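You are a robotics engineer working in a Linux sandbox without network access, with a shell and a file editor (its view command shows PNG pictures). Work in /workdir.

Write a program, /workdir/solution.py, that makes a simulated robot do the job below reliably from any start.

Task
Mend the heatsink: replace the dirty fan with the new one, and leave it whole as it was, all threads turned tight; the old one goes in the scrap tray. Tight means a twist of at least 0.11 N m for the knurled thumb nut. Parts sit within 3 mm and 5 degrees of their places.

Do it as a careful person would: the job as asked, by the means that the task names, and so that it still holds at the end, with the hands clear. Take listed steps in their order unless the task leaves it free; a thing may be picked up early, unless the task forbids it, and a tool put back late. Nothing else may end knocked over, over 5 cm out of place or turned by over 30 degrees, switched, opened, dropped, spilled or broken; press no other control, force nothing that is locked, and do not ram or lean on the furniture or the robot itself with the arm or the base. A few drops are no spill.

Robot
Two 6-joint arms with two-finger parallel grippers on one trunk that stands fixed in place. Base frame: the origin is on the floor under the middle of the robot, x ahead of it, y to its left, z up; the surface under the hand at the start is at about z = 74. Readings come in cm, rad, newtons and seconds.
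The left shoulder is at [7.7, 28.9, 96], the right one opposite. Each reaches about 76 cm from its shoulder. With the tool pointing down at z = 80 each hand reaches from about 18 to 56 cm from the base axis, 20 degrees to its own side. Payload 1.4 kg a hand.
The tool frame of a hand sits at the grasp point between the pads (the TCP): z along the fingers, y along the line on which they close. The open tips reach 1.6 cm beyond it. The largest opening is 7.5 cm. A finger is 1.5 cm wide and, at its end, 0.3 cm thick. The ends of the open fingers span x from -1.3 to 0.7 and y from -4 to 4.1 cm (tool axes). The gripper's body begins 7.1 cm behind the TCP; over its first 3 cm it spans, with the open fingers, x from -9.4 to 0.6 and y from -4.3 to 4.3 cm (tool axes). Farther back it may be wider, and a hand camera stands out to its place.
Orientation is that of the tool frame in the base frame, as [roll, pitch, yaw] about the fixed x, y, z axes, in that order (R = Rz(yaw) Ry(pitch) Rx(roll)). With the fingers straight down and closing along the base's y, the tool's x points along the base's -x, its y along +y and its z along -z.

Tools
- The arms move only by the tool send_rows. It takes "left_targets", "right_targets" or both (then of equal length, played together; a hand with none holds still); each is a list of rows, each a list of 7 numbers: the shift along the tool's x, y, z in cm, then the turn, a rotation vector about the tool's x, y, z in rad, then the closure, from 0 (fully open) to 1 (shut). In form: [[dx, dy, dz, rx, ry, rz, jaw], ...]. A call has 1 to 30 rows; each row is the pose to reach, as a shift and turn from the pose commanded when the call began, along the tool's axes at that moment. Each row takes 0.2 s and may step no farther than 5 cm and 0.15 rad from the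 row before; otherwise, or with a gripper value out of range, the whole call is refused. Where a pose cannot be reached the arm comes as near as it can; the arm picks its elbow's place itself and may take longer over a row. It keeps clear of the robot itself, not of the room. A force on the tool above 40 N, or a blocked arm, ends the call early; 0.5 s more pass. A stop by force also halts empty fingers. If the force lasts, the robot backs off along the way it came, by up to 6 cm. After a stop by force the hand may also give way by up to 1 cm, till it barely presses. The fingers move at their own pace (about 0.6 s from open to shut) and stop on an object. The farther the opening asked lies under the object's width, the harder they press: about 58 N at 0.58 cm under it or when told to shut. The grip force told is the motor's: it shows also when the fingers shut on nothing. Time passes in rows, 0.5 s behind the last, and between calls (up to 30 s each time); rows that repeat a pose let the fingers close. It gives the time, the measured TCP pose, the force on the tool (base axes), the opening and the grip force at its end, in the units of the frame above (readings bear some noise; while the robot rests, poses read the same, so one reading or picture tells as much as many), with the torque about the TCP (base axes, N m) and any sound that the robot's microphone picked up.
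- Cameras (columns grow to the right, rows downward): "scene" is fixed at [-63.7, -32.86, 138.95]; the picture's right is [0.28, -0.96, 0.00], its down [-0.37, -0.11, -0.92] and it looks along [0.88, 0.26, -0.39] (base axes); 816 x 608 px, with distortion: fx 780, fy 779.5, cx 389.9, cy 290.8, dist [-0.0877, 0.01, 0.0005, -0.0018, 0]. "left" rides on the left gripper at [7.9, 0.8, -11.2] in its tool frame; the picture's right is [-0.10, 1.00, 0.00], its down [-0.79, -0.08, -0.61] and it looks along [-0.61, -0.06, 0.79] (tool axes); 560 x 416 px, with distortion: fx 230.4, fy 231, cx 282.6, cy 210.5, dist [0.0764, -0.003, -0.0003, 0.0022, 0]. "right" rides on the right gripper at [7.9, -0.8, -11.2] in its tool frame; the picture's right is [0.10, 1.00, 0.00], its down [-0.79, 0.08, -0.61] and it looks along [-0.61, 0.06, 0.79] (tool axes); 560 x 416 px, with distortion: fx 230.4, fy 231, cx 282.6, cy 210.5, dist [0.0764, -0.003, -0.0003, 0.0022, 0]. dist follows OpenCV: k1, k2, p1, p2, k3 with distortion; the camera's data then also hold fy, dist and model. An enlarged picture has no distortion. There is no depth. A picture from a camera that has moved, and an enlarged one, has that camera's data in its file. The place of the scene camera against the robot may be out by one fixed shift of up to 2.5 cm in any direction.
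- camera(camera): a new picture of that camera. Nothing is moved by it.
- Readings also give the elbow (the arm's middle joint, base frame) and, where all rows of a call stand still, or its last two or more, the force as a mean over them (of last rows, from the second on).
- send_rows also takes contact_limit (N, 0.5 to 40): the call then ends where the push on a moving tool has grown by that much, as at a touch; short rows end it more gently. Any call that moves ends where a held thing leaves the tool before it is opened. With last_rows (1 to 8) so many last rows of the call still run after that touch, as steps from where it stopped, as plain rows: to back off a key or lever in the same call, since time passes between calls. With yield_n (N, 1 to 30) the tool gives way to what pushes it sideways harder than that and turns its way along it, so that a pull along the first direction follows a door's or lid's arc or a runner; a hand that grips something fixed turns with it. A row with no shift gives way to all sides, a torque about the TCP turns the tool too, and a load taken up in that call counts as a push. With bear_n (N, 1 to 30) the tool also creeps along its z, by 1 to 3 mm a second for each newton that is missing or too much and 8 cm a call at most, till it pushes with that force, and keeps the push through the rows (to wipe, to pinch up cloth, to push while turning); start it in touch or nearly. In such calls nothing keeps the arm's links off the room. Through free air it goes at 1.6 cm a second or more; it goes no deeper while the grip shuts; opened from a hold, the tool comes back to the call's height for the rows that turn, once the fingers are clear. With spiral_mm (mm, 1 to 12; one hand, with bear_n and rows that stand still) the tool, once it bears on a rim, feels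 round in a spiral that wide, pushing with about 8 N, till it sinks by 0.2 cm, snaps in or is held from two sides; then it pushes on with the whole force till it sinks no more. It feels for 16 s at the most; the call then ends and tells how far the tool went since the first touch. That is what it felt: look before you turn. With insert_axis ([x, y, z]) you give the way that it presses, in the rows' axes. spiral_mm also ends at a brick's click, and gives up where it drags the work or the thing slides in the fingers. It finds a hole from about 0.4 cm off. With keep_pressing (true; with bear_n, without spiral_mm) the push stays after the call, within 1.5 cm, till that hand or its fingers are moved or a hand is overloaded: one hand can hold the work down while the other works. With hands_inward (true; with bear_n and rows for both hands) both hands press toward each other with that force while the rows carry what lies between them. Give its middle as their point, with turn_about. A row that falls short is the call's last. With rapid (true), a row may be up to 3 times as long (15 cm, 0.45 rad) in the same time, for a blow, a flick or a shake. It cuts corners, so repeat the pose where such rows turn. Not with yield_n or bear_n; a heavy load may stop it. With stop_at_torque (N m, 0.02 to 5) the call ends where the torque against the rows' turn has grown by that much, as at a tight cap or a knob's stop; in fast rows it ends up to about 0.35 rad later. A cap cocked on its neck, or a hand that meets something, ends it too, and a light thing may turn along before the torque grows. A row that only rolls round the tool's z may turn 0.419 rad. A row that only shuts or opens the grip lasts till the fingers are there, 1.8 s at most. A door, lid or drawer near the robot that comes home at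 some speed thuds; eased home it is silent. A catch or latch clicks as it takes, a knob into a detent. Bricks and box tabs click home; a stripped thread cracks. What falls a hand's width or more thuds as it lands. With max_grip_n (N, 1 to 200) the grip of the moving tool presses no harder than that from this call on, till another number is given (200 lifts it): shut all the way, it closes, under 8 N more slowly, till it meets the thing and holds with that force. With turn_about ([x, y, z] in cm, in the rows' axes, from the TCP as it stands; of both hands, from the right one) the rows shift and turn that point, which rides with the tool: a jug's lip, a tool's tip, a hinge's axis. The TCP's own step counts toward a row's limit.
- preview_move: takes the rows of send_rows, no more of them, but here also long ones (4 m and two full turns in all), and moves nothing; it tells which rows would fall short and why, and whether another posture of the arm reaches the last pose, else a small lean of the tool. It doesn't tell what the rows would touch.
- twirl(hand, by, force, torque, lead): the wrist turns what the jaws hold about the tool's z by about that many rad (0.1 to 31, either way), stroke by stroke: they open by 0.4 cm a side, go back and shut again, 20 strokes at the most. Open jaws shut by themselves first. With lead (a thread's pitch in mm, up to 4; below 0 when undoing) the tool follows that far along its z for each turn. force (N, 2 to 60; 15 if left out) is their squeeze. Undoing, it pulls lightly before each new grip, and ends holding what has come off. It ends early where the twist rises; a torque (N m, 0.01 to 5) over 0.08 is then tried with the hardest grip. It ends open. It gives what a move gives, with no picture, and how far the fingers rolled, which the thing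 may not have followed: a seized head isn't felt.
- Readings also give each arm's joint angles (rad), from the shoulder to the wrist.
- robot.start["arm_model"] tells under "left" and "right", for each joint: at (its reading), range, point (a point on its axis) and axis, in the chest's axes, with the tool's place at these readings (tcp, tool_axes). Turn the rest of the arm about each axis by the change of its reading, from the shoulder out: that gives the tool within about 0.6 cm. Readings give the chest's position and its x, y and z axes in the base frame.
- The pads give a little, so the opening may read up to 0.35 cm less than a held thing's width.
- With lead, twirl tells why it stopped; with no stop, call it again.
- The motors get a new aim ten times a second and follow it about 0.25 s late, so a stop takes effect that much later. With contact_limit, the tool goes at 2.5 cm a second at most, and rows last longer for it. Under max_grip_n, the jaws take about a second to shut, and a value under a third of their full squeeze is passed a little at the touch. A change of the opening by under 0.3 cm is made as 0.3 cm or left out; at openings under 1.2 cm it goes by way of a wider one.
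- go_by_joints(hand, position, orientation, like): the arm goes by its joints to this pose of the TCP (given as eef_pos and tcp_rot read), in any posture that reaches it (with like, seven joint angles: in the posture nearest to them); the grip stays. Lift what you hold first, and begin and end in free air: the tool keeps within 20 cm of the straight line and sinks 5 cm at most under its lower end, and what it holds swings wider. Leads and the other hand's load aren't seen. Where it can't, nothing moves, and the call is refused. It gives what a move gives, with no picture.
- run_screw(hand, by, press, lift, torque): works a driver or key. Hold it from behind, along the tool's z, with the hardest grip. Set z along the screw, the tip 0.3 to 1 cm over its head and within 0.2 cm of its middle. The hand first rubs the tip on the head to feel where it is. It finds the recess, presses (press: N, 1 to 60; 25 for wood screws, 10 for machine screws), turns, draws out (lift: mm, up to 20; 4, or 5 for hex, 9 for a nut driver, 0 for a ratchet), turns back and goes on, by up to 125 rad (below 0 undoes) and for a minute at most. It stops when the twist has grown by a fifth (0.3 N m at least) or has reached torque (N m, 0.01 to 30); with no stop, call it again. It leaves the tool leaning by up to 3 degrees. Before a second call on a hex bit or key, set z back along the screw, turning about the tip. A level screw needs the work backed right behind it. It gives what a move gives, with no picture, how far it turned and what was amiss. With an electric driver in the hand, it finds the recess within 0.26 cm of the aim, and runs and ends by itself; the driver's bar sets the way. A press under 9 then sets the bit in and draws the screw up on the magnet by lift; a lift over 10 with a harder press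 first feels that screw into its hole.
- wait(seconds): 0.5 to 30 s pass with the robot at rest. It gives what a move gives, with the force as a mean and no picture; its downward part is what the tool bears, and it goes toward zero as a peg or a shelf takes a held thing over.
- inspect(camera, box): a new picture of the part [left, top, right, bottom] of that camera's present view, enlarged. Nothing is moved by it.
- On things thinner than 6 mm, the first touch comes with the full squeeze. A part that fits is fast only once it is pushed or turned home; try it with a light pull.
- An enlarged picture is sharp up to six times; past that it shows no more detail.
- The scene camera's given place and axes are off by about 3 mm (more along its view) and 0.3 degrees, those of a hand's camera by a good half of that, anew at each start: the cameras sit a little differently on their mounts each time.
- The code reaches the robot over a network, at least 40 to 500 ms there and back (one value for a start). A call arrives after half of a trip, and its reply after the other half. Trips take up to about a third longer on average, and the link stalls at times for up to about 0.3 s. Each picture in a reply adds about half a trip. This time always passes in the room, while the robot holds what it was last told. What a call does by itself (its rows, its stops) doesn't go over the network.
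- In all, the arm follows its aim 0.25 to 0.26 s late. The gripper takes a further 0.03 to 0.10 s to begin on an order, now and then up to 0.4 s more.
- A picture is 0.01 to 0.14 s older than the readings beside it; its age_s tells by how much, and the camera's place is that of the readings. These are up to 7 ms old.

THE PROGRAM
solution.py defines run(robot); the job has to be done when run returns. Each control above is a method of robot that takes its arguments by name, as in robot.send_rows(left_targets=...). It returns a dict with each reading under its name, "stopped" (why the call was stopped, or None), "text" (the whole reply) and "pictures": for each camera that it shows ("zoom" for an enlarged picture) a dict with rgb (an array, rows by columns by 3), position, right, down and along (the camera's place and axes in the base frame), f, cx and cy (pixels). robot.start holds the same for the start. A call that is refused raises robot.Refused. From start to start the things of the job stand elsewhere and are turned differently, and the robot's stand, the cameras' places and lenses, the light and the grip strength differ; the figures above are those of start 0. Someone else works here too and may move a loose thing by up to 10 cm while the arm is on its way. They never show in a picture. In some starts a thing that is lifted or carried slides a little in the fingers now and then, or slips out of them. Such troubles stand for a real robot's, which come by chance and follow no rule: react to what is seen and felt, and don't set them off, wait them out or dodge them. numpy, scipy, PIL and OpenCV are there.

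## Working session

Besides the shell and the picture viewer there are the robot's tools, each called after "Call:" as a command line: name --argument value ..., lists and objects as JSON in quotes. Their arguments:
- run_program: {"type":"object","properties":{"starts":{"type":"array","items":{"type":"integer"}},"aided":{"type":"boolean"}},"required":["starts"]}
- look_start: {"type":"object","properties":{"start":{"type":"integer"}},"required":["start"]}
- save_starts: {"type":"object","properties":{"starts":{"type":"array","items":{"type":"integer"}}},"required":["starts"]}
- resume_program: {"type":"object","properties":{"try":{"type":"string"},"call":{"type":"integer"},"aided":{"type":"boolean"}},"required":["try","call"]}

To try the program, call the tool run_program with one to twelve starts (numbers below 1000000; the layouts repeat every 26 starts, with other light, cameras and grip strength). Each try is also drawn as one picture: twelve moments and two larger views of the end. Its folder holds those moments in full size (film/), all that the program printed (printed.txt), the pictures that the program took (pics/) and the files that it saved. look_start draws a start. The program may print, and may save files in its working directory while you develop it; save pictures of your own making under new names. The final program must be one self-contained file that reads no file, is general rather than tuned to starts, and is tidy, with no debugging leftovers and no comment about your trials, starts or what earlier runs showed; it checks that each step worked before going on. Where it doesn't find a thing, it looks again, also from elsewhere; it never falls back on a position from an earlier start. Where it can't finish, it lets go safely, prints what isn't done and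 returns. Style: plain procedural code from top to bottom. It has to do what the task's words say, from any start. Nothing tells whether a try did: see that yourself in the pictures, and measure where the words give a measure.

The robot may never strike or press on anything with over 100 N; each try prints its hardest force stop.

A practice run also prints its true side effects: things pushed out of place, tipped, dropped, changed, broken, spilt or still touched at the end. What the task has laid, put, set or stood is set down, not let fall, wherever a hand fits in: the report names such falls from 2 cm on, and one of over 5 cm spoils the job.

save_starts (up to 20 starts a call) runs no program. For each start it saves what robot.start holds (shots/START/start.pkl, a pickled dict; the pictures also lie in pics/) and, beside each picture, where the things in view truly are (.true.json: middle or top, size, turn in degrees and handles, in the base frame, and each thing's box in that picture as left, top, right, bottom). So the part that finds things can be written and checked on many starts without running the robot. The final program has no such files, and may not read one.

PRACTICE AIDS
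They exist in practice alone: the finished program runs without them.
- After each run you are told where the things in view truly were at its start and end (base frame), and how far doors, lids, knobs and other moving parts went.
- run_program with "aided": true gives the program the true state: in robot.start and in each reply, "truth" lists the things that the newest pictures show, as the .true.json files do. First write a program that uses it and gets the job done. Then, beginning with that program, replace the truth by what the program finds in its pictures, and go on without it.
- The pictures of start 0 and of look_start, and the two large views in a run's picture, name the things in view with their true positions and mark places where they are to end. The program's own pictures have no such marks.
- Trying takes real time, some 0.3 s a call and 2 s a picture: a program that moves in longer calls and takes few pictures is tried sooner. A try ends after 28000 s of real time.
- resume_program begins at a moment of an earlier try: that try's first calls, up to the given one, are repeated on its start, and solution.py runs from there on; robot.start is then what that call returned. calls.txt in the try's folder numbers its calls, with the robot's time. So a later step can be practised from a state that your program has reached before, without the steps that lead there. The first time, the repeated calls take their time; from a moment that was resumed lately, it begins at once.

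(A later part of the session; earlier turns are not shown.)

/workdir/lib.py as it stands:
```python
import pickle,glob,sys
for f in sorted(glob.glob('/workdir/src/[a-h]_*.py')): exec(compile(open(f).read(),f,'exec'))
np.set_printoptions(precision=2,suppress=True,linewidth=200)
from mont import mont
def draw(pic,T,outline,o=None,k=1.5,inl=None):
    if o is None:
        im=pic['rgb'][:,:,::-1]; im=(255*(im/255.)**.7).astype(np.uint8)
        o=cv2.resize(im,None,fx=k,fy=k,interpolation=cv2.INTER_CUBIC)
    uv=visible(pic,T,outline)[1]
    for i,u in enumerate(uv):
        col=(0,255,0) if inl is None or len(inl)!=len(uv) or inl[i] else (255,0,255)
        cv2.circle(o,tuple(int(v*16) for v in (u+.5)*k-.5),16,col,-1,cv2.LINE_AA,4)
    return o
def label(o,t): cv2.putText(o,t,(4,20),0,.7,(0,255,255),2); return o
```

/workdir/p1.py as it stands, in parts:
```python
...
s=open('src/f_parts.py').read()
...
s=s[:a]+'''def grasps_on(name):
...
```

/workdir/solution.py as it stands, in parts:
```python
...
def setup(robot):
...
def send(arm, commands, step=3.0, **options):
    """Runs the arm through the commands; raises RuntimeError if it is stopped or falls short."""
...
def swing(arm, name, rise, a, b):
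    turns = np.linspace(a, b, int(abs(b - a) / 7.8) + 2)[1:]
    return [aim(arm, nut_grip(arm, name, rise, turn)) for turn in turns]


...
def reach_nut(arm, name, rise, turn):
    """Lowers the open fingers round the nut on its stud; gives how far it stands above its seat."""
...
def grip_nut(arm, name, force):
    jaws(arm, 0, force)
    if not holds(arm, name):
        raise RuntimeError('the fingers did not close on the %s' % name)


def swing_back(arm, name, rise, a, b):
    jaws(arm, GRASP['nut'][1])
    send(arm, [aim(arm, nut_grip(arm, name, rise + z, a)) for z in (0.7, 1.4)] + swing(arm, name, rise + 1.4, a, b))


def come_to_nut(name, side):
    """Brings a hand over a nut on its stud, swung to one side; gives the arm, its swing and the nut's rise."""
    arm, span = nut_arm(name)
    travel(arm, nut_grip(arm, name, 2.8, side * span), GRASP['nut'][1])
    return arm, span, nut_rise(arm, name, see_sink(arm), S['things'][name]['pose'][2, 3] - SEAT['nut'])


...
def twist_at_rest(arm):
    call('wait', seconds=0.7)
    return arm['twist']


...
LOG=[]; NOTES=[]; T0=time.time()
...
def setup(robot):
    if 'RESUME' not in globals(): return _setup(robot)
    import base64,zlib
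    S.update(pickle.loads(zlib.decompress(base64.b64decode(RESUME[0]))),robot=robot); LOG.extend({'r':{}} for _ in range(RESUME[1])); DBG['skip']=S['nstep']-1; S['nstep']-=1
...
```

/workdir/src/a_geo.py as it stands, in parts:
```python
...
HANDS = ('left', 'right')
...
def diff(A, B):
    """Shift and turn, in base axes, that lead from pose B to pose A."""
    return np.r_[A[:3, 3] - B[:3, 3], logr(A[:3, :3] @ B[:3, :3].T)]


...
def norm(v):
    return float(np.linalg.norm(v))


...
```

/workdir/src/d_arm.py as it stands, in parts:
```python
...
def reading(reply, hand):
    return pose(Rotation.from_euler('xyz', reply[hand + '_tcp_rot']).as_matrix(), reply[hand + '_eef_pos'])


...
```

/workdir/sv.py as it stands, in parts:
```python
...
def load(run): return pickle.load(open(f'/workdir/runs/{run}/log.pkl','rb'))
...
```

```bash
cd /workdir && cat src/g_nuts.py src/h_job.py src/z_dev.py; cat mk.sh rs.py notes.py
```

```text
# ---------------------------------------------------------------- the thumb nuts
# A nut is turned in strokes of the whole hand, which leans so that the wrist stays over the stud.
# A stroke runs from a swing (in degrees) to one side of the arm's bearing to as much on the other.

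SWINGS = (100, 85, 70, 55, 40)
PITCH = 0.07
FREE_RISE = 0.42


def nut_seat(name, rise=0.0):
    return pose(p=(*STUDS[name], SEAT['nut'] + rise))


def nut_grip(arm, name, rise, turn):
    point = app(place_of('sink') @ nut_seat(name, rise), (0, 0, GRASP['nut'][0]))
    return pinch(point, bearing(arm, point) + turn, NUT_TILT)


def nut_arm(name):
    """The arm that turns a nut on its stud most easily, ready for work, and its swing."""
    def cost(arm, span):
        return sum(effort(arm, nut_grip(arm, name, 0, a), 3.6, ('sink',), 3) for a in (-span, 0, span)) - span / 5

    use(min(((S[hand], span) for hand in HANDS for span in SWINGS), key=lambda item: cost(*item))[0])
    return min(((S[hand], span) for hand in HANDS for span in SWINGS if S[hand]['trained']), key=lambda item: cost(*item))


def swing(arm, name, rise, a, b):
    turns = np.linspace(a, b, int(abs(b - a) / 7.8) + 2)[1:]
    return [aim(arm, nut_grip(arm, name, rise, turn)) for turn in turns]


def nut_rise(arm, name, raw, guess):
    """How far the nut stands above its seat, from where the line of sight to it passes the stud."""
    seat = place_of('sink') @ nut_seat(name)
    seen = sight_of(arm, name, up(seat, guess), (0.3, 0.3, 0.05, 0.003, 0.003, 0.001), 0.6, raw)
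    if seen is not None:
        eye, top = app(inv(seat), [S['picture']['camera'][:3, 3], app(seen, (0, 0, 1.5))])
        ray = top - eye
        nearest = eye - ray * (eye[:2] @ ray[:2]) / (ray[:2] @ ray[:2])
        DBG['rise'] = nearest - [0, 0, 1.5]
        if norm(nearest[:2]) < 0.25 and -0.3 < nearest[2] - 1.5 < FREE_RISE + 0.3:
            return nearest[2] - 1.5
    S['things'][name]['sure'] = False
    raise RuntimeError('the %s does not show on its stud' % name)


def reach_nut(arm, name, rise, turn):
    """Lowers the open fingers round the nut on its stud; gives how far it stands above its seat."""
    send(arm, [aim(arm, nut_grip(arm, name, rise + z, turn)) for z in (1.0, 0.6, 0.3, 0.1, 0.1)])
    rise = nut_rise(arm, name, see_sink(arm), rise)
    remember(name, place_of('sink') @ nut_seat(name, rise), mounted=True)
    settle(arm, nut_grip(arm, name, rise, turn), 0.13)
    return rise


def grip_nut(arm, name, force):
    jaws(arm, 0, force)
    if not holds(arm, name):
        raise RuntimeError('the fingers did not close on the %s' % name)


def swing_back(arm, name, rise, a, b):
    jaws(arm, GRASP['nut'][1])
    send(arm, [aim(arm, nut_grip(arm, name, rise + z, a)) for z in (0.7, 1.4)] + swing(arm, name, rise + 1.4, a, b))


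def come_to_nut(name, side):
    """Brings a hand over a nut on its stud, swung to one side; gives the arm, its swing and the nut's rise."""
    arm, span = nut_arm(name)
    travel(arm, nut_grip(arm, name, 2.8, side * span), GRASP['nut'][1])
    return arm, span, nut_rise(arm, name, see_sink(arm), S['things'][name]['pose'][2, 3] - SEAT['nut'])


def height_over_sink(arm):
    sight = sink_in(arm, snap_sink(arm))
    return app(inv(sight[0]) @ where(arm), (0, 0, 0))[2] if sight else np.nan


def unscrew(name):
    """Turns a nut off its stud and keeps it in the hand."""
    arm, span, rise = come_to_nut(name, -1)
    for stroke in range(2000 // span):
        rise = reach_nut(arm, name, rise, -span)
        DBG['stroke'](rise)
        held = inv(where(arm)) @ place_of(name)
        grip_nut(arm, name, 30 if stroke > 0 and rise > 0.07 else 200)
        send(arm, swing(arm, name, rise - 0.25, -span, span))
        rise += PITCH * span / 180
        if rise > FREE_RISE - 0.1:
            low = height_over_sink(arm)
            move(arm, nut_grip(arm, name, rise + 0.9, span), 0.2)
            gain = height_over_sink(arm) - low
            DBG['lift'](gain)
            if gain > 0.35:
                break
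            move(arm, nut_grip(arm, name, rise - 0.2, span), 0.3)
        swing_back(arm, name, rise, span, -span)
    else:
        raise RuntimeError('the %s does not come off' % name)
    held[1, 3] = 0
    arm.update(load=name, held=held)
    move(arm, nut_grip(arm, name, 2.0, span), 0.3)
    remember(name, where(arm) @ held)
    see_sink(arm)


def take_off_nut(name):
    find('sink')
    find(name)
    if S['things'][name]['mounted']:
        unscrew(name)
    stand_nut(name)


def start_nut(name):
    """Sets a nut on its stud and gives it a first stroke under a light push."""
    def facing_to(turn):
        """The nut on its seat, turned so that the hand stands turn degrees from the arm's bearing."""
        tool = place_of('sink') @ nut_seat(name) @ inv(arm['held'])
        return nut_seat(name) @ spin(bearing(arm, tool[:3, 3]) + turn - heading(arm, tool))

    def reached(turn):
        return effort(arm, place_of('sink') @ facing_to(turn) @ inv(arm['held']), 3.6, ('sink',), 2) < 30

    arm, _ = fetch(name, 'sink', [(0, nut_seat(name) @ spin(a)) for a in range(0, 360, 45)])
    first = next((a for a in range(80, -41, -15) if reached(a)), 0)
    last = next((a for a in range(first, -100, -15) if not reached(a - 15)), -100)
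    goal = facing_to(first)
    thread_on(arm, goal, 0.65, 0.11)
    pivot = place_of('sink') @ up(goal, FREE_RISE - 0.5)
    stroke = [aim(arm, pivot @ spin(-a) @ inv(arm['held'])) for a in np.linspace(0, first - last, 25)]
    send(arm, stroke[1:])
    part = load_on_sink(arm)
    DBG['peck'](part, goal)
    if part[2, 3] > STUD_TIP - 0.11 or norm(diff(part, goal)[:2]) > 0.5:
        send(arm, stroke[::-1])
        raise RuntimeError('the %s has not taken the thread' % name)
    let_go(arm, place_of('sink') @ nut_seat(name, FREE_RISE - PITCH / 2), mounted=True)


def run_down(arm, name, span, rise):
    """Turns a nut down to its seat with a grip that slips before it strains the thread; None if it will not go."""
    heights, step = [], PITCH * span / 180
    while len(heights) < 3 or heights[-3] - heights[-1] > 1.4 * step or heights[-1] > 0.14:
        if len(heights) > 6 and heights[-7] - heights[-1] < step:
            return None
        rise = reach_nut(arm, name, rise, span)
        heights.append(rise)
        grip_nut(arm, name, 15)
        send(arm, swing(arm, name, rise - (0.5 if rise > 0.3 else 0.1), span, -span))
        DBG['stroke'](rise)
        swing_back(arm, name, rise, -span, span)
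    return rise


def twist_at_rest(arm):
    call('wait', seconds=0.7)
    return arm['twist']


def tighten(name):
    """Runs a nut down, then turns it in small steps until the wrist feels nearly twice the twist asked for."""
    arm, span, rise = come_to_nut(name, 1)
    rise = run_down(arm, name, span, rise)
    if rise is None:
        unscrew(name)
        raise RuntimeError('the %s does not run down' % name)
    for _ in range(500 // span):
        rise = reach_nut(arm, name, rise, span)
        send(arm, swing(arm, name, rise, span, span - 15))
        idle, twists = twist_at_rest(arm), []
        grip_nut(arm, name, 200)
        for turn in range(span - 15, 7 - span, -8):
            send(arm, swing(arm, name, rise, turn, turn - 8))
            twists.append(twist_at_rest(arm) - idle)
            if twists[-1] > 0.2 or len(twists) > 3 and min(twists[-4:]) > 0.15:
                DBG['twist'](idle, twists)
                jaws(arm, GRASP['nut'][1])
                return lift(arm)
        DBG['twist'](idle, twists)
        swing_back(arm, name, rise, turn - 8, span)
    raise RuntimeError('the %s does not come tight' % name)


def put_on_nut(name):
    find('sink')
    find(name)
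    if lies(place_of(name)):
        stand_nut(name)
    if not S['things'][name]['mounted']:
        start_nut(name)
    tighten(name)


# ---------------------------------------------------------------- the job

def recover():
    """After a mishap: notes a load that has gone, opens empty hands and lifts the hands a little."""
    call('wait', seconds=0.5)
    for arm in (S[hand] for hand in HANDS):
        name = arm['load']
        if name and not holds(arm, name):
            remember(name, where(arm) @ arm['held'])
            S['things'][name]['sure'], arm['load'] = False, None
        if not arm['load'] and arm['width'] == 0:
            jaws(arm, min(7.5, arm['opening'] + 2))
        if where(arm)[2, 3] < TABLE + 15:
            lift(arm)


def attempt(step, *arguments):
    for tries in range(10):
        try:
            if tries:
                recover()
            return step(*arguments)
        except RuntimeError as trouble:
            if tries == 9 or 'nowhere' in str(trouble) and tries > 1:
                raise
            DBG['mishap']()
            print('Trying again:', trouble)


def note_stack():
    for name in ('dirty fan', 'filter', 'guard', *STUDS):
        S['things'][name] = dict(pose=pose(p=(*STUDS.get(name, (0, 0)), SEAT[kind_of(name)])), mounted=True, sure=True)
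    survey(['sink', 'rest', 'tray', 'new fan'])


def withdraw(arm):
    """Sets down whatever the hand still holds and takes the hand out of the way."""
    try:
        if arm['load']:
            attempt(lay, arm['load'], None, free_places(arm['load']))
        attempt(park, arm)
    except (RuntimeError, S['robot'].Refused) as trouble:
        print('The %s hand could not withdraw: %s.' % (arm['name'], trouble))


def run(robot):
    setup(robot)
    square = (0, 90, 180, 270)
    steps = [('find the things', note_stack),
             ('take off the first nut', take_off_nut, 'first nut'),
             ('take off the second nut', take_off_nut, 'second nut'),
             ('lay the guard aside', lay, 'guard', 'rest', [(0, pose(rz(a), (0, 4, 1.0))) for a in square]),
             ('lay the filter aside', lay, 'filter', 'rest', [(0, pose(rz(a), (0, -4, 1.2))) for a in square]),
             ('scrap the dirty fan', lay, 'dirty fan', 'tray', [(0, pose(rz(a), (0, 0, 0.4))) for a in square]),
             ('mount the new fan', mount, 'new fan'),
             ('mount the filter', mount, 'filter'),
             ('mount the guard', mount, 'guard'),
             ('tighten the first nut', put_on_nut, 'first nut'),
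             ('tighten the second nut', put_on_nut, 'second nut')]
    del steps[:DBG.get('skip', 0)]
    try:
        while steps:
            DBG['step'](steps[0][0])
            attempt(*steps[0][1:])
            steps.pop(0)
    except (RuntimeError, robot.Refused) as trouble:
        print('Giving up: %s. Not done: %s.' % (trouble, ', '.join(step[0] for step in steps)))
    for hand in HANDS:
        withdraw(S[hand])


# dev hooks
import pickle,traceback,time
np.set_printoptions(precision=2,suppress=True,linewidth=200)
LOG=[]; NOTES=[]; T0=time.time()
def say(*a): NOTES.append(f"[{len(LOG)}] "+' '.join(f'{x:.2f}' if isinstance(x,float) else str(x) for x in a))
_call=call
def call(control,**kw):
    r=_call(control,**kw); LOG.append(dict(name=control,kw=kw,r={k:v for k,v in r.items() if k not in ('pictures','text')},cmd={h:S[h]['command'] for h in HANDS})); return r
def _small(p): return dict({k:v for k,v in p.items() if k not in('rgb','free')},jpg=cv2.imencode('.jpg',p['rgb'],[1,96])[1],free=cv2.imencode('.png',np.uint8(p['free']))[1])
_sight_of=sight_of
def sight_of(arm,name,expected,*a,**k):
    r=_sight_of(arm,name,expected,*a,**k); p,T,sh=DBG['sight']
    LOG[-1].setdefault('sights',[]).append(dict(pic=_small(p),name=name,T=T,share=sh,expected=expected,tool=where(arm)))
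    if r is None or not ('nut' in name and S['things'][name]['mounted']): say('  sight',name,'held' if arm['load']==name else '',float(sh),diff(T,expected)*[10,10,10,57,57,57])
    return r
_sink_in=sink_in
def sink_in(arm,raw,*a):
    r=_sink_in(arm,raw,*a)
    if r is None or DBG['sink']<.85: say('  sink share',DBG['sink'],DBG['stack'])
    LOG[-1].setdefault('sights',[]).append(dict(pic=_small(develop(arm,raw)),name='sink',T=r[0] if r else place_of('sink'),share=DBG['sink'],stack=DBG.get('stack'),E=stack_outline(app(inv(place_of('sink')),(where(arm)@arm['mount'])[:3,3])).astype(np.float16)))
    return r
_learn=learn
def learn(arm,*a):
    _learn(arm,*a); m,s=DBG['learn']
    if s>15 or not arm['trained']: say('  learn',arm['name'],m*[10,10,10,57,57,57],float(s))
_choose=choose
def choose(name,base,goals):
    try: return _choose(name,base,goals)
    finally:
        p=DBG['plan']
        if len(p)>1:
            T=on_base(base,p[3])@p[2]; say('  plan',name,float(p[0]),p[1]['name'],'tilt',int(180-lean_of(p[2])),'turn',int(heading(p[1],T)-bearing(p[1],T[:3,3])),'goal',p[3][:3,3],int(yaw_of(p[3])))
DBG['mishap']=lambda: say('MISHAP',traceback.format_exc().strip().split('\n')[-1][14:150],'@',' '.join(f.name for f in traceback.extract_tb(__import__('sys').exc_info()[2])[1:]))
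def _hunt(name,p,T,sh):
    say('  hunt',name,float(sh),T[:3,3],int(lean_of(T))); LOG[-1].setdefault('sights',[]).append(dict(pic=_small(p),name=name,T=T,share=sh))
DBG['hunt']=_hunt
def _step(t):
    S['nstep']=S.get('nstep',0)+1
    say('STEP',t,int(time.time()-T0),LOG[-1]['r'].get('clock') if LOG else 0)
    pickle.dump({k:v for k,v in S.items() if k not in('robot','picture')},open('ck%d.pkl'%len(LOG),'wb'))
DBG['step']=_step
DBG['peck']=lambda part,goal: say('  peck',(part[:3,3]-[*goal[:2,3],STUD_TIP])*10,diff(part,goal)[3:]*57,'hover',DBG['hover'][:3]*10)
DBG['stroke']=lambda rise: say('  stroke',DBG['rise']*10,DBG['sight'][2],min(S['left']['twist'],S['right']['twist']),max(S['left']['twist'],S['right']['twist']))
DBG['grasp']=lambda d: say('  grasp',d[:3]*10)
DBG['lift']=lambda g: say('  lift',float(g))
DBG['twist']=lambda i,t: say('  twist',float(i),np.array(t))
_setup=setup
def setup(robot):
    if 'RESUME' not in globals(): return _setup(robot)
    import base64,zlib
    S.update(pickle.loads(zlib.decompress(base64.b64decode(RESUME[0]))),robot=robot); LOG.extend({'r':{}} for _ in range(RESUME[1])); DBG['skip']=S['nstep']-1; S['nstep']-=1
_run=run
def run(robot):
    t0=time.time()
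    try: _run(robot)
    except Exception as e: say('CRASH',traceback.format_exc()[-900:]); print('CRASH',repr(e))
    finally:
        say('END',time.time()-t0,time.process_time())
        open('notes.txt','w').write('\n'.join(NOTES)+'\n'); pickle.dump(dict(start=robot.start,log=LOG),open('log.pkl','wb'))
cat src/[a-h]_*.py src/z_dev.py > solution.py; python3 -c "import solution"
# python3 rs.py RUN call : builds solution.py that resumes at that checkpoint
import sys,pickle,zlib,base64,os,numpy as np
os.system('sh mk.sh'); S=pickle.load(open(f'runs/{sys.argv[1]}/ck{sys.argv[2]}.pkl','rb'))
for h in ('left','right'): S[h]['lens']=dict(S[h]['lens'],rgb=np.zeros_like(S[h]['lens']['rgb']))
open('solution.py','a').write('RESUME=(%r,%s)\n'%(base64.b64encode(zlib.compress(pickle.dumps(S))).decode(),sys.argv[2]))
# python3 nt.py RUNPREFIX [pattern] : short notes
import sys,glob,re
for d in sorted(glob.glob('runs/'+sys.argv[1]+'*')):
    print('==',d)
    for l in open(d+'/notes.txt'):
        if re.search(sys.argv[2] if len(sys.argv)>2 else 'STEP|MISHAP|CRASH|Error|END|lift|peck|twist|sight|plan',l): print(re.sub(r' +',' ',l.rstrip())[:170])
```

```bash
cd /workdir && ls runs | tail -30; cat t15.py; cat ed.py; cat calls.py; cat sv.py; python3 notes.py 031 'twist|END' | cut -c1-150
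```

```text
027_start108
027_start110
027_start115
027_start119
027_start120
027_start122
027_start126
027_start129
028_start1
029_start104
029_start106
029_start108
029_start110
029_start115
029_start119
029_start120
029_start122
029_start126
029_start129
030_start3
031_start104
031_start106
031_start108
031_start115
031_start119
031_start120
031_start126
031_start201
031_start202
031_start205
from sv import *
import re
ims=[]
for run in ('031_start106','031_start104','031_start126','031_start119'):
    c=sorted(int(re.findall(r'ck(\d+)',f)[0]) for f in glob.glob(f'runs/{run}/ck*.pkl'))[2]
    S.clear(); S.update(pickle.load(open(f'runs/{run}/ck{c}.pkl','rb')))
    o=cv2.resize(np.uint8(S['bare'])[::-1,::-1]*200,None,fx=3,fy=3,interpolation=0); o=cv2.cvtColor(o,cv2.COLOR_GRAY2BGR)
    P=lambda p:(int((34-p[1])*6),int((76-p[0])*6))
    for n,t in S['things'].items():
        if not t['mounted']: cv2.polylines(o,[np.int32([P(q) for q in solid(n,t['pose'])[[0,2,6,4]]])],True,(0,0,255))
    for c_,T in free_places('second nut')[::8]: cv2.putText(o,'%.0f'%c_,P(T[:3,3]),0,.4,(0,160,0),1)
    ims.append(o)
mont(ims,'m1.png',4)
def sub(f,a,b):
    f='/workdir/src/'+[n for n in __import__('os').listdir('/workdir/src') if n.startswith(f)][0]
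    s=open(f).read(); assert s.count(a)==1,(f,a,s.count(a)); open(f,'w').write(s.replace(a,b))
from sv import *
L=load(sys.argv[1])['log']
for i in range(int(sys.argv[2]),int(sys.argv[3])+1):
    l=L[i-1]; r=l['r']; kw=l['kw']
    h='left' if 'left_targets' in kw or kw.get('hand')=='left' else 'right' if 'right_targets' in kw or kw.get('hand')=='right' else None
    if h: print(i,l['name'],h,len(kw.get(h+'_targets',[])),'pos',r[h+'_eef_pos'],'cmd',l['cmd'][h][:3,3],'j',np.array(r[h+'_joint angles']),'o',r[h+'_opening'],'F',r[h+'_wrist_force'],r['stopped'] or '',[(k[:22],v) for k,v in r.items() if 'reach' in k or 'sound' in k] or '')
    else: print(i,l['name'],kw)
# python3 sv.py RUN cols call[:k] ...   draws the logged sights
from lib import *
def load(run): return pickle.load(open(f'/workdir/runs/{run}/log.pkl','rb'))
def big(p): return dict(p,rgb=cv2.imdecode(p['jpg'],1),free=cv2.imdecode(p['free'],0).astype(np.float32))
if __name__=='__main__':
    ims=[]
    for a in sys.argv[2:]:
        if '_' in a: L=load(a)['log']; run=a; continue
        for s in L[int(a)-1].get('sights',[]):
            p=big(s['pic']); f=OUTLINE[kind_of(s['name'])] if 'E' not in s else (lambda eye:s['E'].astype(float)); fit(p,s['T'],f,[1e-4]*6,(1.5,))
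            o=draw(p,s['T'],f,inl=DBG.get('inl'),k=1); o[p['free']<.5]//=2; ims.append(label(o,f"{run[:3]} {a} {s['name']} {s['share']:.2f}"))
    mont(ims,'m1.png',int(sys.argv[1]))
== runs/031_start104
[393] END 809.30 36.45
== runs/031_start106
[354] END 749.45 49.21
== runs/031_start108
[593] twist 0.03 [0.15 0.14 0.19 0.16 0.13 0.23]
[732] twist 0.03 [0.07 0.12 0.11 0.14 0.2 0.21]
[736] END 1581.72 46.66
== runs/031_start115
[702] twist 0.02 [0.13 0.13 0.16 0.13 0.13 0.07 0.09 0.09 0.06 0.08 0.08 0.08 0.1 0.1 0.12 0.11 0.04 0.31]
[839] twist 0.05 [0.1 0.14 0.12 0.13 0.15 0.19 0.21]
[843] END 1715.50 60.35
== runs/031_start119
[633] twist 0.03 [0.1 0.15 0.1 0.12 0.15 0.19 0.24]
[774] twist 0.04 [0.09 0.15 0.08 0.15 0.17 0.24]
[778] END 1407.43 50.61
== runs/031_start120
[535] twist -0.01 [0.05 0.07 0.21]
[675] twist 0.01 [0.09 0.16 0.15 0.16 0.12 0.24]
[679] END 1334.75 38.79
== runs/031_start126
[683] twist 0.01 [0.11 0.14 0.18 0.19 0.21]
[826] twist 0.02 [0.14 0.13 0.17 0.2 0.27]
[830] END 1531.04 49.01
== runs/031_start201
[636] twist 0.04 [0.05 0.15 0.13 0.18 0.24]
[819] twist 0.03 [0.18 0.22]
[823] END 1446.80 46.78
== runs/031_start202
[613] twist 0.01 [0.1 0.15 0.17 0.2 0.21]
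[749] twist 0.01 [0.08 0.13 0.16 0.17 0.18 0.22]
[753] END 1452.24 47.71
== runs/031_start205
[566] twist 0.03 [0.13 0.13 0.15 0.16 0.2 0.22]
[695] twist 0.00 [0.12 0.21]
[699] END 1422.88 43.87
```

```bash
cd /workdir && python3 notes.py 031_start115 'STEP|stroke|twist|peck|MISHAP|plan' | tail -48; python3 - <<'E'
from sv import *
L=load('031_start115')['log']
for i in range(655,706):
    l=L[i-1]; r=l['r']
    if l['name']=='wait':
        for h in ('left','right'):
            if r[h+'_opening']<4: print(i,h,r[h+'_eef_pos'],np.array(r[h+'_joint angles']),r[h+'_opening'],r[h+'_wrist_force'],r[h+'_torque'])
E
ls runs/031_start115; cat runs/031_start115/printed.txt
```

```text
[458] peck [ 1.41 -0.56 0.62] [-0.54 -1.25 0.05] hover [0.39 0.45 0.63]
[461] peck [-0.7 0.06 -3.26] [-0.16 -0.73 0.16] hover [0.39 0.45 0.63]
[464] peck [ -0.01 0.34 -14.73] [-0.06 -0.08 0.01] hover [0.39 0.45 0.63]
[468] STEP mount the guard 913 None
[468] plan guard 0.55 right tilt 7 turn 22 goal [0. 0. 9.] 0
[487] peck [ 0.89 -1.39 0.47] [ 0.33 -0.32 -0.13] hover [ 0.04 -0.17 -0.98]
[490] peck [ 0.84 -1.47 0.52] [ 0.29 -0.43 -0.09] hover [ 0.04 -0.17 -0.98]
[493] peck [ 0.78 -1.43 0.36] [-0.09 -0.53 -0.09] hover [ 0.04 -0.17 -0.98]
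[496] peck [ 0.76 -1.42 0.36] [-0.2 -0.69 -0.06] hover [ 0.04 -0.17 -0.98]
[499] peck [-1.01 -0.13 -1.21] [-0.13 -0.32 -0.14] hover [ 0.04 -0.17 -0.98]
[510] peck [-0.47 -0.53 -3.89] [ 0.09 -0.12 -0.1 ] hover [-0.03 0.3 -0.62]
[513] peck [ 0.08 -0.35 -7.54] [ 0.06 -0.33 0.03] hover [-0.03 0.3 -0.62]
[517] STEP tighten the first nut 970 None
[517] plan first nut 0.36 right tilt 12 turn 18 goal [2.5 2.5 9.15] 90
[539] peck [ 0.3 -0.24 -2.07] [ 0.26 0.05 -0.08] hover [-0.18 0.46 0.54]
[541] peck [-1.5 -0.36 -2.23] [ -0.42 0.16 -178.9 ] hover [-0.18 0.46 0.54]
[551] stroke [-0.24 0.08 3.93] 0.80 0.01 0.10
[559] stroke [-0.19 0.07 3.6 ] 0.81 0.02 0.04
[566] stroke [-0.18 0.06 3.24] 0.78 0.00 0.04
[574] stroke [-0.18 0.06 2.93] 0.71 -0.03 0.04
[581] stroke [-0.17 0.06 2.57] 0.82 -0.03 0.05
[591] stroke [-0.13 0.05 2.19] 0.83 0.03 0.06
[598] stroke [-0.19 0.06 1.9 ] 0.80 -0.02 0.07
[605] stroke [-0.24 0.09 1.64] 0.79 0.01 0.05
[613] stroke [-0.17 0.06 1.25] 0.82 -0.01 0.04
[623] stroke [-0.12 0.04 0.83] 0.88 -0.02 0.07
[633] stroke [-0.22 0.07 0.47] 0.83 -0.03 0.10
[641] stroke [-0.24 0.09 0.23] 0.78 -0.01 0.09
[648] stroke [-0.19 0.07 -0.01] 0.78 0.01 0.09
[656] stroke [-0.18 0.06 -0.09] 0.87 0.01 0.10
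[702] twist 0.02 [0.13 0.13 0.16 0.13 0.13 0.07 0.09 0.09 0.06 0.08 0.08 0.08 0.1 0.1 0.12 0.11 0.04 0.31]
[704] STEP tighten the second nut 1375 1269.10
[704] plan second nut 1.24 right tilt 26 turn -18 goal [-2.5 -2.5 9.15] 90
[723] peck [ 1.23 1.17 -2.84] [ 0.63 -0.06 0.85] hover [-0.46 -0.02 1.05]
[725] peck [-2.65 -1. -2.16] [ 0.18 -0.72 178.91] hover [-0.46 -0.02 1.05]
[734] stroke [-0.34 0.08 3.23] 0.78 0.00 0.04
[741] stroke [-0.24 0.05 2.93] 0.77 -0.01 0.06
[749] stroke [-0.28 0.06 2.51] 0.81 -0.03 0.05
[756] stroke [-0.18 0.04 2.13] 0.83 0.00 0.05
[763] stroke [-0.23 0.05 1.72] 0.83 0.02 0.04
[771] stroke [-0.23 0.05 1.33] 0.84 0.00 0.00
[778] stroke [-0.2 0.05 0.96] 0.83 0.01 0.05
[785] stroke [-0.23 0.05 0.62] 0.84 0.03 0.07
[792] stroke [-0.22 0.05 0.18] 0.81 -0.01 0.04
[801] stroke [-0.18 0.04 -0.26] 0.82 -0.01 0.10
[808] stroke [-0.25 0.06 -0.57] 0.82 -0.02 0.13
[816] stroke [-0.2 0.04 -0.55] 0.81 -0.03 0.15
[839] twist 0.05 [0.1 0.14 0.12 0.13 0.15 0.19 0.21]
665 right [48.73, -8.63, 85.47] [ 0.47  0.89  0.    1.02  1.16  1.34 -1.2 ] 3.59 [0.5, 0.8, -0.7] [0.02, 0.03, 0.02]
668 right [48.76, -8.56, 85.51] [ 0.47  0.88  0.    1.04  1.12  1.36 -1.09] 1.63 [1.1, -1.3, 0.3] [0.07, -0.07, 0.15]
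670 right [48.75, -8.56, 85.52] [ 0.47  0.87  0.    1.05  1.09  1.38 -0.95] 1.65 [2.9, 1.7, 0.4] [0.06, 0.04, 0.15]
672 right [48.76, -8.56, 85.51] [ 0.47  0.86  0.    1.07  1.05  1.4  -0.81] 1.63 [-0.6, 0.2, -0.2] [-0.02, -0.19, 0.18]
674 right [48.82, -8.51, 85.53] [ 0.47  0.86  0.    1.07  1.03  1.42 -0.67] 1.63 [1.8, 0.5, -0.2] [-0.06, -0.02, 0.15]
676 right [48.84, -8.51, 85.53] [ 0.47  0.86  0.    1.09  1.    1.45 -0.53] 1.63 [2.4, 1.1, 0.2] [-0.05, -0.05, 0.15]
678 right [48.82, -8.48, 85.53] [ 0.47  0.85  0.    1.09  0.98  1.48 -0.38] 1.63 [0.5, -0.3, 0.7] [-0.12, 0.02, 0.09]
680 right [48.81, -8.45, 85.53] [ 0.47  0.85  0.    1.1   0.97  1.51 -0.25] 1.63 [2.2, 0.4, -0.9] [0.07, -0.02, 0.11]
682 right [48.8, -8.42, 85.52] [ 0.47  0.85  0.    1.1   0.97  1.54 -0.11] 1.63 [-0.9, -0.5, 0.0] [0.16, -0.08, 0.11]
684 right [48.81, -8.45, 85.52] [0.46 0.85 0.   1.1  0.97 1.57 0.02] 1.63 [0.4, -0.2, 0.3] [-0.01, 0.07, 0.08]
686 right [48.8, -8.41, 85.51] [0.46 0.85 0.   1.11 0.96 1.6  0.16] 1.63 [-1.7, -0.5, -0.7] [-0.01, -0.01, 0.1]
688 right [48.78, -8.38, 85.51] [0.46 0.85 0.   1.1  0.97 1.64 0.3 ] 1.63 [-2.0, -1.7, -0.4] [0.03, -0.12, 0.1]
690 right [48.84, -8.44, 85.54] [0.46 0.85 0.   1.09 0.99 1.67 0.43] 1.63 [0.8, 0.7, 0.8] [-0.02, -0.12, 0.1]
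692 right [48.84, -8.45, 85.54] [0.46 0.85 0.   1.09 1.   1.69 0.56] 1.63 [-0.7, 0.3, -0.1] [-0.01, 0.06, 0.12]
694 right [48.82, -8.4, 85.54] [0.46 0.86 0.   1.07 1.03 1.72 0.71] 1.63 [-1.5, -0.4, -0.8] [0.09, -0.22, 0.12]
696 right [48.84, -8.44, 85.51] [0.46 0.87 0.   1.06 1.06 1.74 0.84] 1.63 [1.6, 0.2, 0.3] [-0.06, -0.03, 0.14]
698 right [48.85, -8.43, 85.5] [0.46 0.88 0.   1.04 1.1  1.76 0.99] 1.63 [0.1, 0.0, -0.6] [0.02, -0.15, 0.13]
700 right [48.79, -8.38, 85.5] [0.46 0.88 0.   1.04 1.13 1.77 1.13] 1.63 [1.7, 0.7, 0.5] [0.01, 0.04, 0.06]
702 right [48.75, -8.32, 85.51] [0.46 0.89 0.   1.02 1.16 1.78 1.24] 1.63 [-0.2, -1.1, 0.1] [0.15, -0.09, 0.33]
calls.txt
ck0.pkl
ck143.pkl
ck20.pkl
ck248.pkl
ck272.pkl
ck295.pkl
ck359.pkl
ck402.pkl
ck468.pkl
ck517.pkl
ck704.pkl
film
film.png
log.pkl
notes.txt
pics
printed.txt
solution.py
Trying again: the heatsink is not where it was
Trying again: the heatsink is not where it was
Trying again: the heatsink is not where it was
Trying again: the heatsink is not where it was
```

```bash
cd /workdir && ls; ls runs | head -60 | tr '\n' ' '; for r in 029 030 028; do python3 notes.py $r 'twist' | cut -c1-170; done
```

```text
G.pkl
ba1.pkl
calls.py
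det1.py
ed.py
fits.pkl
geo0.py
geo1.py
geo2.py
geo3.py
geo4.py
geo5.py
lib.py
m1.png
m2.png
mk.sh
mont.py
notes.py
old
oor.py
p1.py
p2.py
pics
plans.py
pv.py
rs.py
runs
shots
solution.py
src
start0
sv.py
t1.py
t10.py
t11.py
t12.py
t13.py
t14.py
t15.py
t2.py
t3.py
t4.py
t5.py
t6.py
t7.py
t8.py
t9.py
v2.pkl
v3.pkl
views.pkl
vis.py
003_start3 004_start10 004_start29 004_start3 005_start10 005_start29 005_start3 006_start3 007_start3 008_start3 009_start3 010_start3 011_start3 012_start3 013_start3 014_start3 015_start3 016_start3 017_start3 018_start3 019_start1 019_start20 020_start1 020_start3 021_start1 021_start3 022_start1 022_start3 023_start1 023_start10 023_start20 023_start3 024_start1 025_start1 026_start1 027_start104 027_start106 027_start108 027_start110 027_start115 027_start119 027_start120 027_start122 027_start126 027_start129 028_start1 029_start104 029_start106 029_start108 029_start110 029_start115 029_start119 029_start120 029_start122 029_start126 029_start129 030_start3 031_start104 031_start106 031_start108 == runs/029_start104
== runs/029_start106
== runs/029_start108
[650] twist 0.03 [0.1 0.12 0.16 0.18 0.21]
== runs/029_start110
[554] twist 0.01 [0.11 0.14 0.15 0.2 0.22]
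[720] twist 0.05 [0.18 0.09 0.14 0.2 0.23]
== runs/029_start115
== runs/029_start119
== runs/029_start120
[573] twist 0.01 [0.11 0.13 0.17 0.15 0.15 0.21]
== runs/029_start122
[660] twist 0.03 [0.14 0.14 0.22]
== runs/029_start126
== runs/029_start129
== runs/030_start3
== runs/028_start1Traceback (most recent call last):
  File "/workdir/notes.py", line 5, in <module>
    for l in open(d+'/notes.txt'):
             ~~~~^^^^^^^^^^^^^^^^
FileNotFoundError: [Errno 2] No such file or directory: 'runs/030_start3/notes.txt'
Traceback (most recent call last):
  File "/workdir/notes.py", line 5, in <module>
    for l in open(d+'/notes.txt'):
             ~~~~^^^^^^^^^^^^^^^^
FileNotFoundError: [Errno 2] No such file or directory: 'runs/028_start1/notes.txt'
```

```bash
cd /workdir && python3 - <<'E'
import glob,re
for d in sorted(glob.glob('runs/031*')+glob.glob('runs/029*')):
    L=open(d+'/notes.txt').read().split('\n')
    for i,l in enumerate(L):
        if 'twist' in l:
            st=[re.findall(r'-?\d+\.?\d*',x) for x in L[:i] if 'stroke' in x][-5:]
            print(d[5:],' '.join(f'{float(s[3]):.2f}({float(s[-1]):.2f})' for s in st),'|',re.sub(' +',' ',l.split('twist')[1])[:100])
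E
```

```text
029_start108 1.04(0.01) 0.64(0.05) 0.28(0.08) -0.10(0.13) -0.10(0.12) |  0.03 [0.1 0.12 0.16 0.18 0.21]
029_start110 0.60(0.07) 0.27(0.02) -0.09(0.13) -0.37(0.04) -0.32(0.09) |  0.01 [0.11 0.14 0.15 0.2 0.22]
029_start110 0.79(0.10) 2.35(0.10) 0.27(0.13) -0.25(0.15) -0.21(0.10) |  0.05 [0.18 0.09 0.14 0.2 0.23]
029_start120 0.80(0.11) 0.40(0.09) -0.01(0.08) -0.40(0.13) -0.46(0.10) |  0.01 [0.11 0.13 0.17 0.15 0.15 0.21]
029_start122 1.63(0.05) 1.19(0.07) 0.85(0.12) 0.49(0.13) 0.40(0.07) |  0.03 [0.14 0.14 0.22]
031_start108 0.92(0.07) 0.31(0.05) -0.08(0.12) -0.42(0.14) -0.47(0.10) |  0.03 [0.15 0.14 0.19 0.16 0.13 0.23]
031_start108 0.25(0.06) -0.15(0.07) -0.48(0.10) -0.79(0.11) -0.77(0.16) |  0.03 [0.07 0.12 0.11 0.14 0.2 0.21]
031_start115 0.83(0.07) 0.47(0.10) 0.23(0.09) -0.01(0.09) -0.09(0.10) |  0.02 [0.13 0.13 0.16 0.13 0.13 0.07 0.09 0.09 0.06 0.08 0.08 0.08 0.1 0.1 0.12 0.11 0.04 0.31]
031_start115 0.62(0.07) 0.18(0.04) -0.26(0.10) -0.57(0.13) -0.55(0.15) |  0.05 [0.1 0.14 0.12 0.13 0.15 0.19 0.21]
031_start119 0.73(0.08) 0.33(0.08) -0.07(0.01) -0.41(0.10) -0.45(0.06) |  0.03 [0.1 0.15 0.1 0.12 0.15 0.19 0.24]
031_start119 0.40(0.06) 0.04(0.08) -0.33(0.05) -0.65(0.08) -0.61(0.13) |  0.04 [0.09 0.15 0.08 0.15 0.17 0.24]
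031_start120 1.02(0.03) 0.58(0.05) 0.25(0.08) -0.13(0.10) -0.20(0.12) |  -0.01 [0.05 0.07 0.21]
031_start120 0.60(0.08) 0.19(0.05) -0.20(0.08) -0.44(0.09) -0.46(0.08) |  0.01 [0.09 0.16 0.15 0.16 0.12 0.24]
031_start126 0.78(0.02) 0.43(0.06) 0.01(0.12) -0.25(0.15) -0.20(0.14) |  0.01 [0.11 0.14 0.18 0.19 0.21]
031_start126 0.54(0.02) 0.09(0.10) -0.29(0.16) -0.55(0.14) -0.56(0.17) |  0.02 [0.14 0.13 0.17 0.2 0.27]
031_start201 1.38(0.06) 1.09(0.03) 0.76(0.09) 0.52(0.12) 0.53(0.11) |  0.04 [0.05 0.15 0.13 0.18 0.24]
031_start201 1.50(0.06) 1.19(0.04) 0.87(0.04) 0.61(0.13) 0.58(0.13) |  0.03 [0.18 0.22]
031_start202 1.18(0.07) 0.86(0.06) 0.41(0.08) 0.06(0.18) 0.04(0.11) |  0.01 [0.1 0.15 0.17 0.2 0.21]
031_start202 1.51(0.01) 1.19(0.07) 0.77(0.17) 0.47(0.11) 0.46(0.11) |  0.01 [0.08 0.13 0.16 0.17 0.18 0.22]
031_start205 1.52(0.12) 1.15(0.10) 0.77(0.07) 0.35(0.07) 0.38(0.23) |  0.03 [0.13 0.13 0.15 0.16 0.2 0.22]
031_start205 1.34(0.08) 0.94(0.02) 0.47(0.09) 0.23(0.12) 0.17(0.00) |  0.00 [0.12 0.21]
```

```bash
cd /workdir && mkdir -p old/c6 && cp src/* old/c6/ && python3 rs.py 031_start115 704 && cat >> solution.py <<'E'
def _run(robot):
    setup(robot)
    name='first nut'
    arm, span, rise = come_to_nut(name, 1)
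    for k in range(2):
        rise = reach_nut(arm, name, rise, span); print('rise',rise*10)
        send(arm, swing(arm, name, rise, span, span - 15))
        idle, twists = twist_at_rest(arm), []
        grip_nut(arm, name, 200)
        print('grip',arm['opening'],LOG[-1]['r'][arm['name']+'_finger_force'])
        for turn in range(span - 15, span-15-12*8, -8):
            send(arm, swing(arm, name, rise, turn, turn - 8))
            twists.append(twist_at_rest(arm) - idle)
            if twists[-1]>0.45: break
        print(idle,np.array(twists))
        swing_back(arm, name, rise, turn - 8, span)
    rise = reach_nut(arm, name, rise, span); print('rise',rise*10)
E
```

```text
(no output)
```

Call:
resume_program --try "031_start115" --call 704

```text
start 115: the program ran to its end; ended at 1370 s after 74 calls; force stops 0; side effects: none; picture: runs/032_start115/film.png
truly, at the start (base frame, cm): new fan middle [33.5, -15.9, 75.2], turned 44.0 degrees; dust filter middle [48.8, -12.0, 82.6], turned -135.0 degrees; wire guard middle [48.8, -12.0, 83.4], turned -135.0 degrees; knurled thumb nut middle [48.8, -8.5, 84.1], turned -135.0 degrees; knurled thumb nut middle [48.8, -15.6, 84.1], turned -135.0 degrees; dirty fan middle [48.8, -12.0, 81.0], turned -135.0 degrees; cool scrap top [60.5, 2.5, 74.4], turned -135.0 degrees; ribbed parts rest middle [44.2, -30.1, 74.6], turned -135.0 degrees; brown parts box lid flap middle [31.1, -34.6, 74.1], turned to 0.0 degrees (shut 90.0, open 0.0); copper heatsink middle [48.8, -12.0, 78.9], turned -135.0 degrees; brown parts box left lid wing middle [17.3, -33.4, 74.1], turned to 0.0 degrees (shut 90.0, open 0.0); brown parts box lid middle [24.6, -41.2, 74.1], turned to 0.0 degrees (shut 90.0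, open 0.0); brown parts box right lid wing middle [32.3, -48.5, 74.1], turned to 0.0 degrees (shut 90.0, open 0.0); brown parts box back wall middle [17.7, -48.0, 74.1], turned to -0.0 degrees (shut 90.0, open 0.0); scrap tray middle [60.5, 2.5, 75.7], turned -135.0 degrees; leaflet middle [69.4, -41.2, 87.3], turned -142.0 degrees
truly, at the end (base frame, cm): new fan middle [48.8, -12.0, 81.0], turned -135.0 degrees; dust filter middle [48.8, -12.0, 82.6], turned -135.0 degrees; wire guard middle [48.7, -12.0, 83.4], turned -135.0 degrees; knurled thumb nut middle [48.8, -8.5, 84.1], turned 56.0 degrees; knurled thumb nut middle [48.2, 2.9, 75.0], turned -166.0 degrees; dirty fan middle [60.7, 2.4, 75.6], turned -135.0 degrees; cool scrap top [60.5, 2.5, 74.4], turned -135.0 degrees; copper heatsink middle [48.8, -12.0, 78.9], turned -135.0 degrees; scrap tray middle [60.5, 2.5, 75.7], turned -135.0 degrees; ribbed parts rest middle [44.2, -30.1, 74.6], turned -135.0 degrees; brown parts box lid flap middle [31.1, -34.6, 74.1], turned to 0.0 degrees (shut 90.0, open 0.0); leaflet middle [69.4, -41.2, 87.3], turned -142.0 degrees; door middle [47.5, 68.7, 99.9], turned to 0.0 degrees (shut 0.0, open 100.0); brown parts box left lid wing middle [17.3, -33.4, 74.1], turned to 0.0 degrees (shut 90.0, open 0.0); brown parts box lid middle [24.6, -41.2, 74.1], turned to 0.0 degrees (shut 90.0, open 0.0); door lever middle [67.9, 48.3, 102.1], turned to -0.0 degrees (shut 0.0, open 40.0)
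truly, parts that move: brown parts box lid flap turns from 90 (shut) to 0 (open) degrees: 0 at the start, 0 to 0 on the way, 0 at the end; brown parts box left lid wing turns from 90 (shut) to 0 (open) degrees: 0 at the start, 0 to 0 on the way, 0 at the end; brown parts box lid turns from 90 (shut) to 0 (open) degrees: 0 at the start, 0 to 0 on the way, 0 at the end; brown parts box right lid wing turns from 90 (shut) to 0 (open) degrees: 0 at the start, 0 to 0 on the way, 0 at the end; brown parts box back wall turns from 90 (shut) to 0 (open) degrees: -0 at the start, -0 to -0 on the way, -0 at the end; brown parts box right side turns from 90 (shut) to 0 (open) degrees: 0 at the start, 0 to 0 on the way, 0 at the end; door turns from 0 (shut) to 100 (open) degrees: 0 at the start, 0 to 0 on the way, 0 at the end; door lever turns from 0 (shut) to 40 (open) degrees: -0 at the start, -0 to -0 on the way, -0 at the end
rise -0.334489061926746
grip 1.63 57.1
0.01 [0.16 0.33 0.21 0.14 0.34 0.25 0.13 0.28 0.29 0.17 0.17 0.28]
rise -0.2705165678635346
grip 1.63 57.1
0.02 [0.07 0.34 0.22 0.1  0.23 0.33 0.24 0.21 0.18 0.14 0.1  0.14]
rise -0.39396595904680254
```

```bash
cd /workdir; python3 - <<'E'
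from sv import *
for run in sorted(glob.glob('runs/031*')):
    L=load(run[5:])['log']; ds=[]
    F=max(l['r'].get(h+'_finger_force',0) for l in L for h in HANDS)
    for i in range(1,len(L)):
        if L[i]['name'] in('inspect','camera'):
            h=L[i]['kw']['camera']
            if h+'_tcp_rot' in L[i]['r']:
                d=diff(reading(L[i]['r'],h),reading(L[i-1]['r'],h)); ds.append((norm(d*[1,1,1,10,10,10]),i+1))
    a=np.array(ds); print(run,F,len(a),np.percentile(a[:,0],[50,90,97]),[(int(i),round(d,2)) for d,i in ds if d>.06][:14], set(str(v) for l in L for k,v in l['r'].items() if 'sound' in k))
L=load('032_start115')['log']; print([ (k,v) for l in L for k,v in l['r'].items() if 'sound' in k or 'heard' in k], L[-1]['r'].keys())
E
python3 notes.py 031_start115 'MISHAP|sink share' | head -20; python3 notes.py 031_start202 'MISHAP|sink share' | head
```

```text
== runs/031_start115
[16] sink share 0.63 0.68
[214] sink share 0.83 0.78
[302] sink share 0.84 0.86
[306] sink share 0.75 0.32
[306] MISHAP the heatsink is not where it was @ lay fetch use see_sink
[312] sink share 0.81 0.83
[316] sink share 0.70 0.38
[316] MISHAP the heatsink is not where it was @ lay fetch use see_sink
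[320] sink share 0.69 0.30
[320] MISHAP the heatsink is not where it was @ lay fetch use see_sink
[323] sink share 0.82 0.92
[325] sink share 0.82 0.84
[329] sink share 0.70 0.37
[329] MISHAP the heatsink is not where it was @ lay fetch use see_sink
[335] sink share 0.81 0.84
[745] sink share 0.83 0.74
== runs/031_start202
[210] sink share 0.84 0.77
[288] sink share 0.75 0.22
[288] MISHAP the heatsink is not where it was @ lay fetch use see_sinkTraceback (most recent call last):
  File "<stdin>", line 10, in <module>
IndexError: too many indices for array: array is 1-dimensional, but 2 were indexed
```

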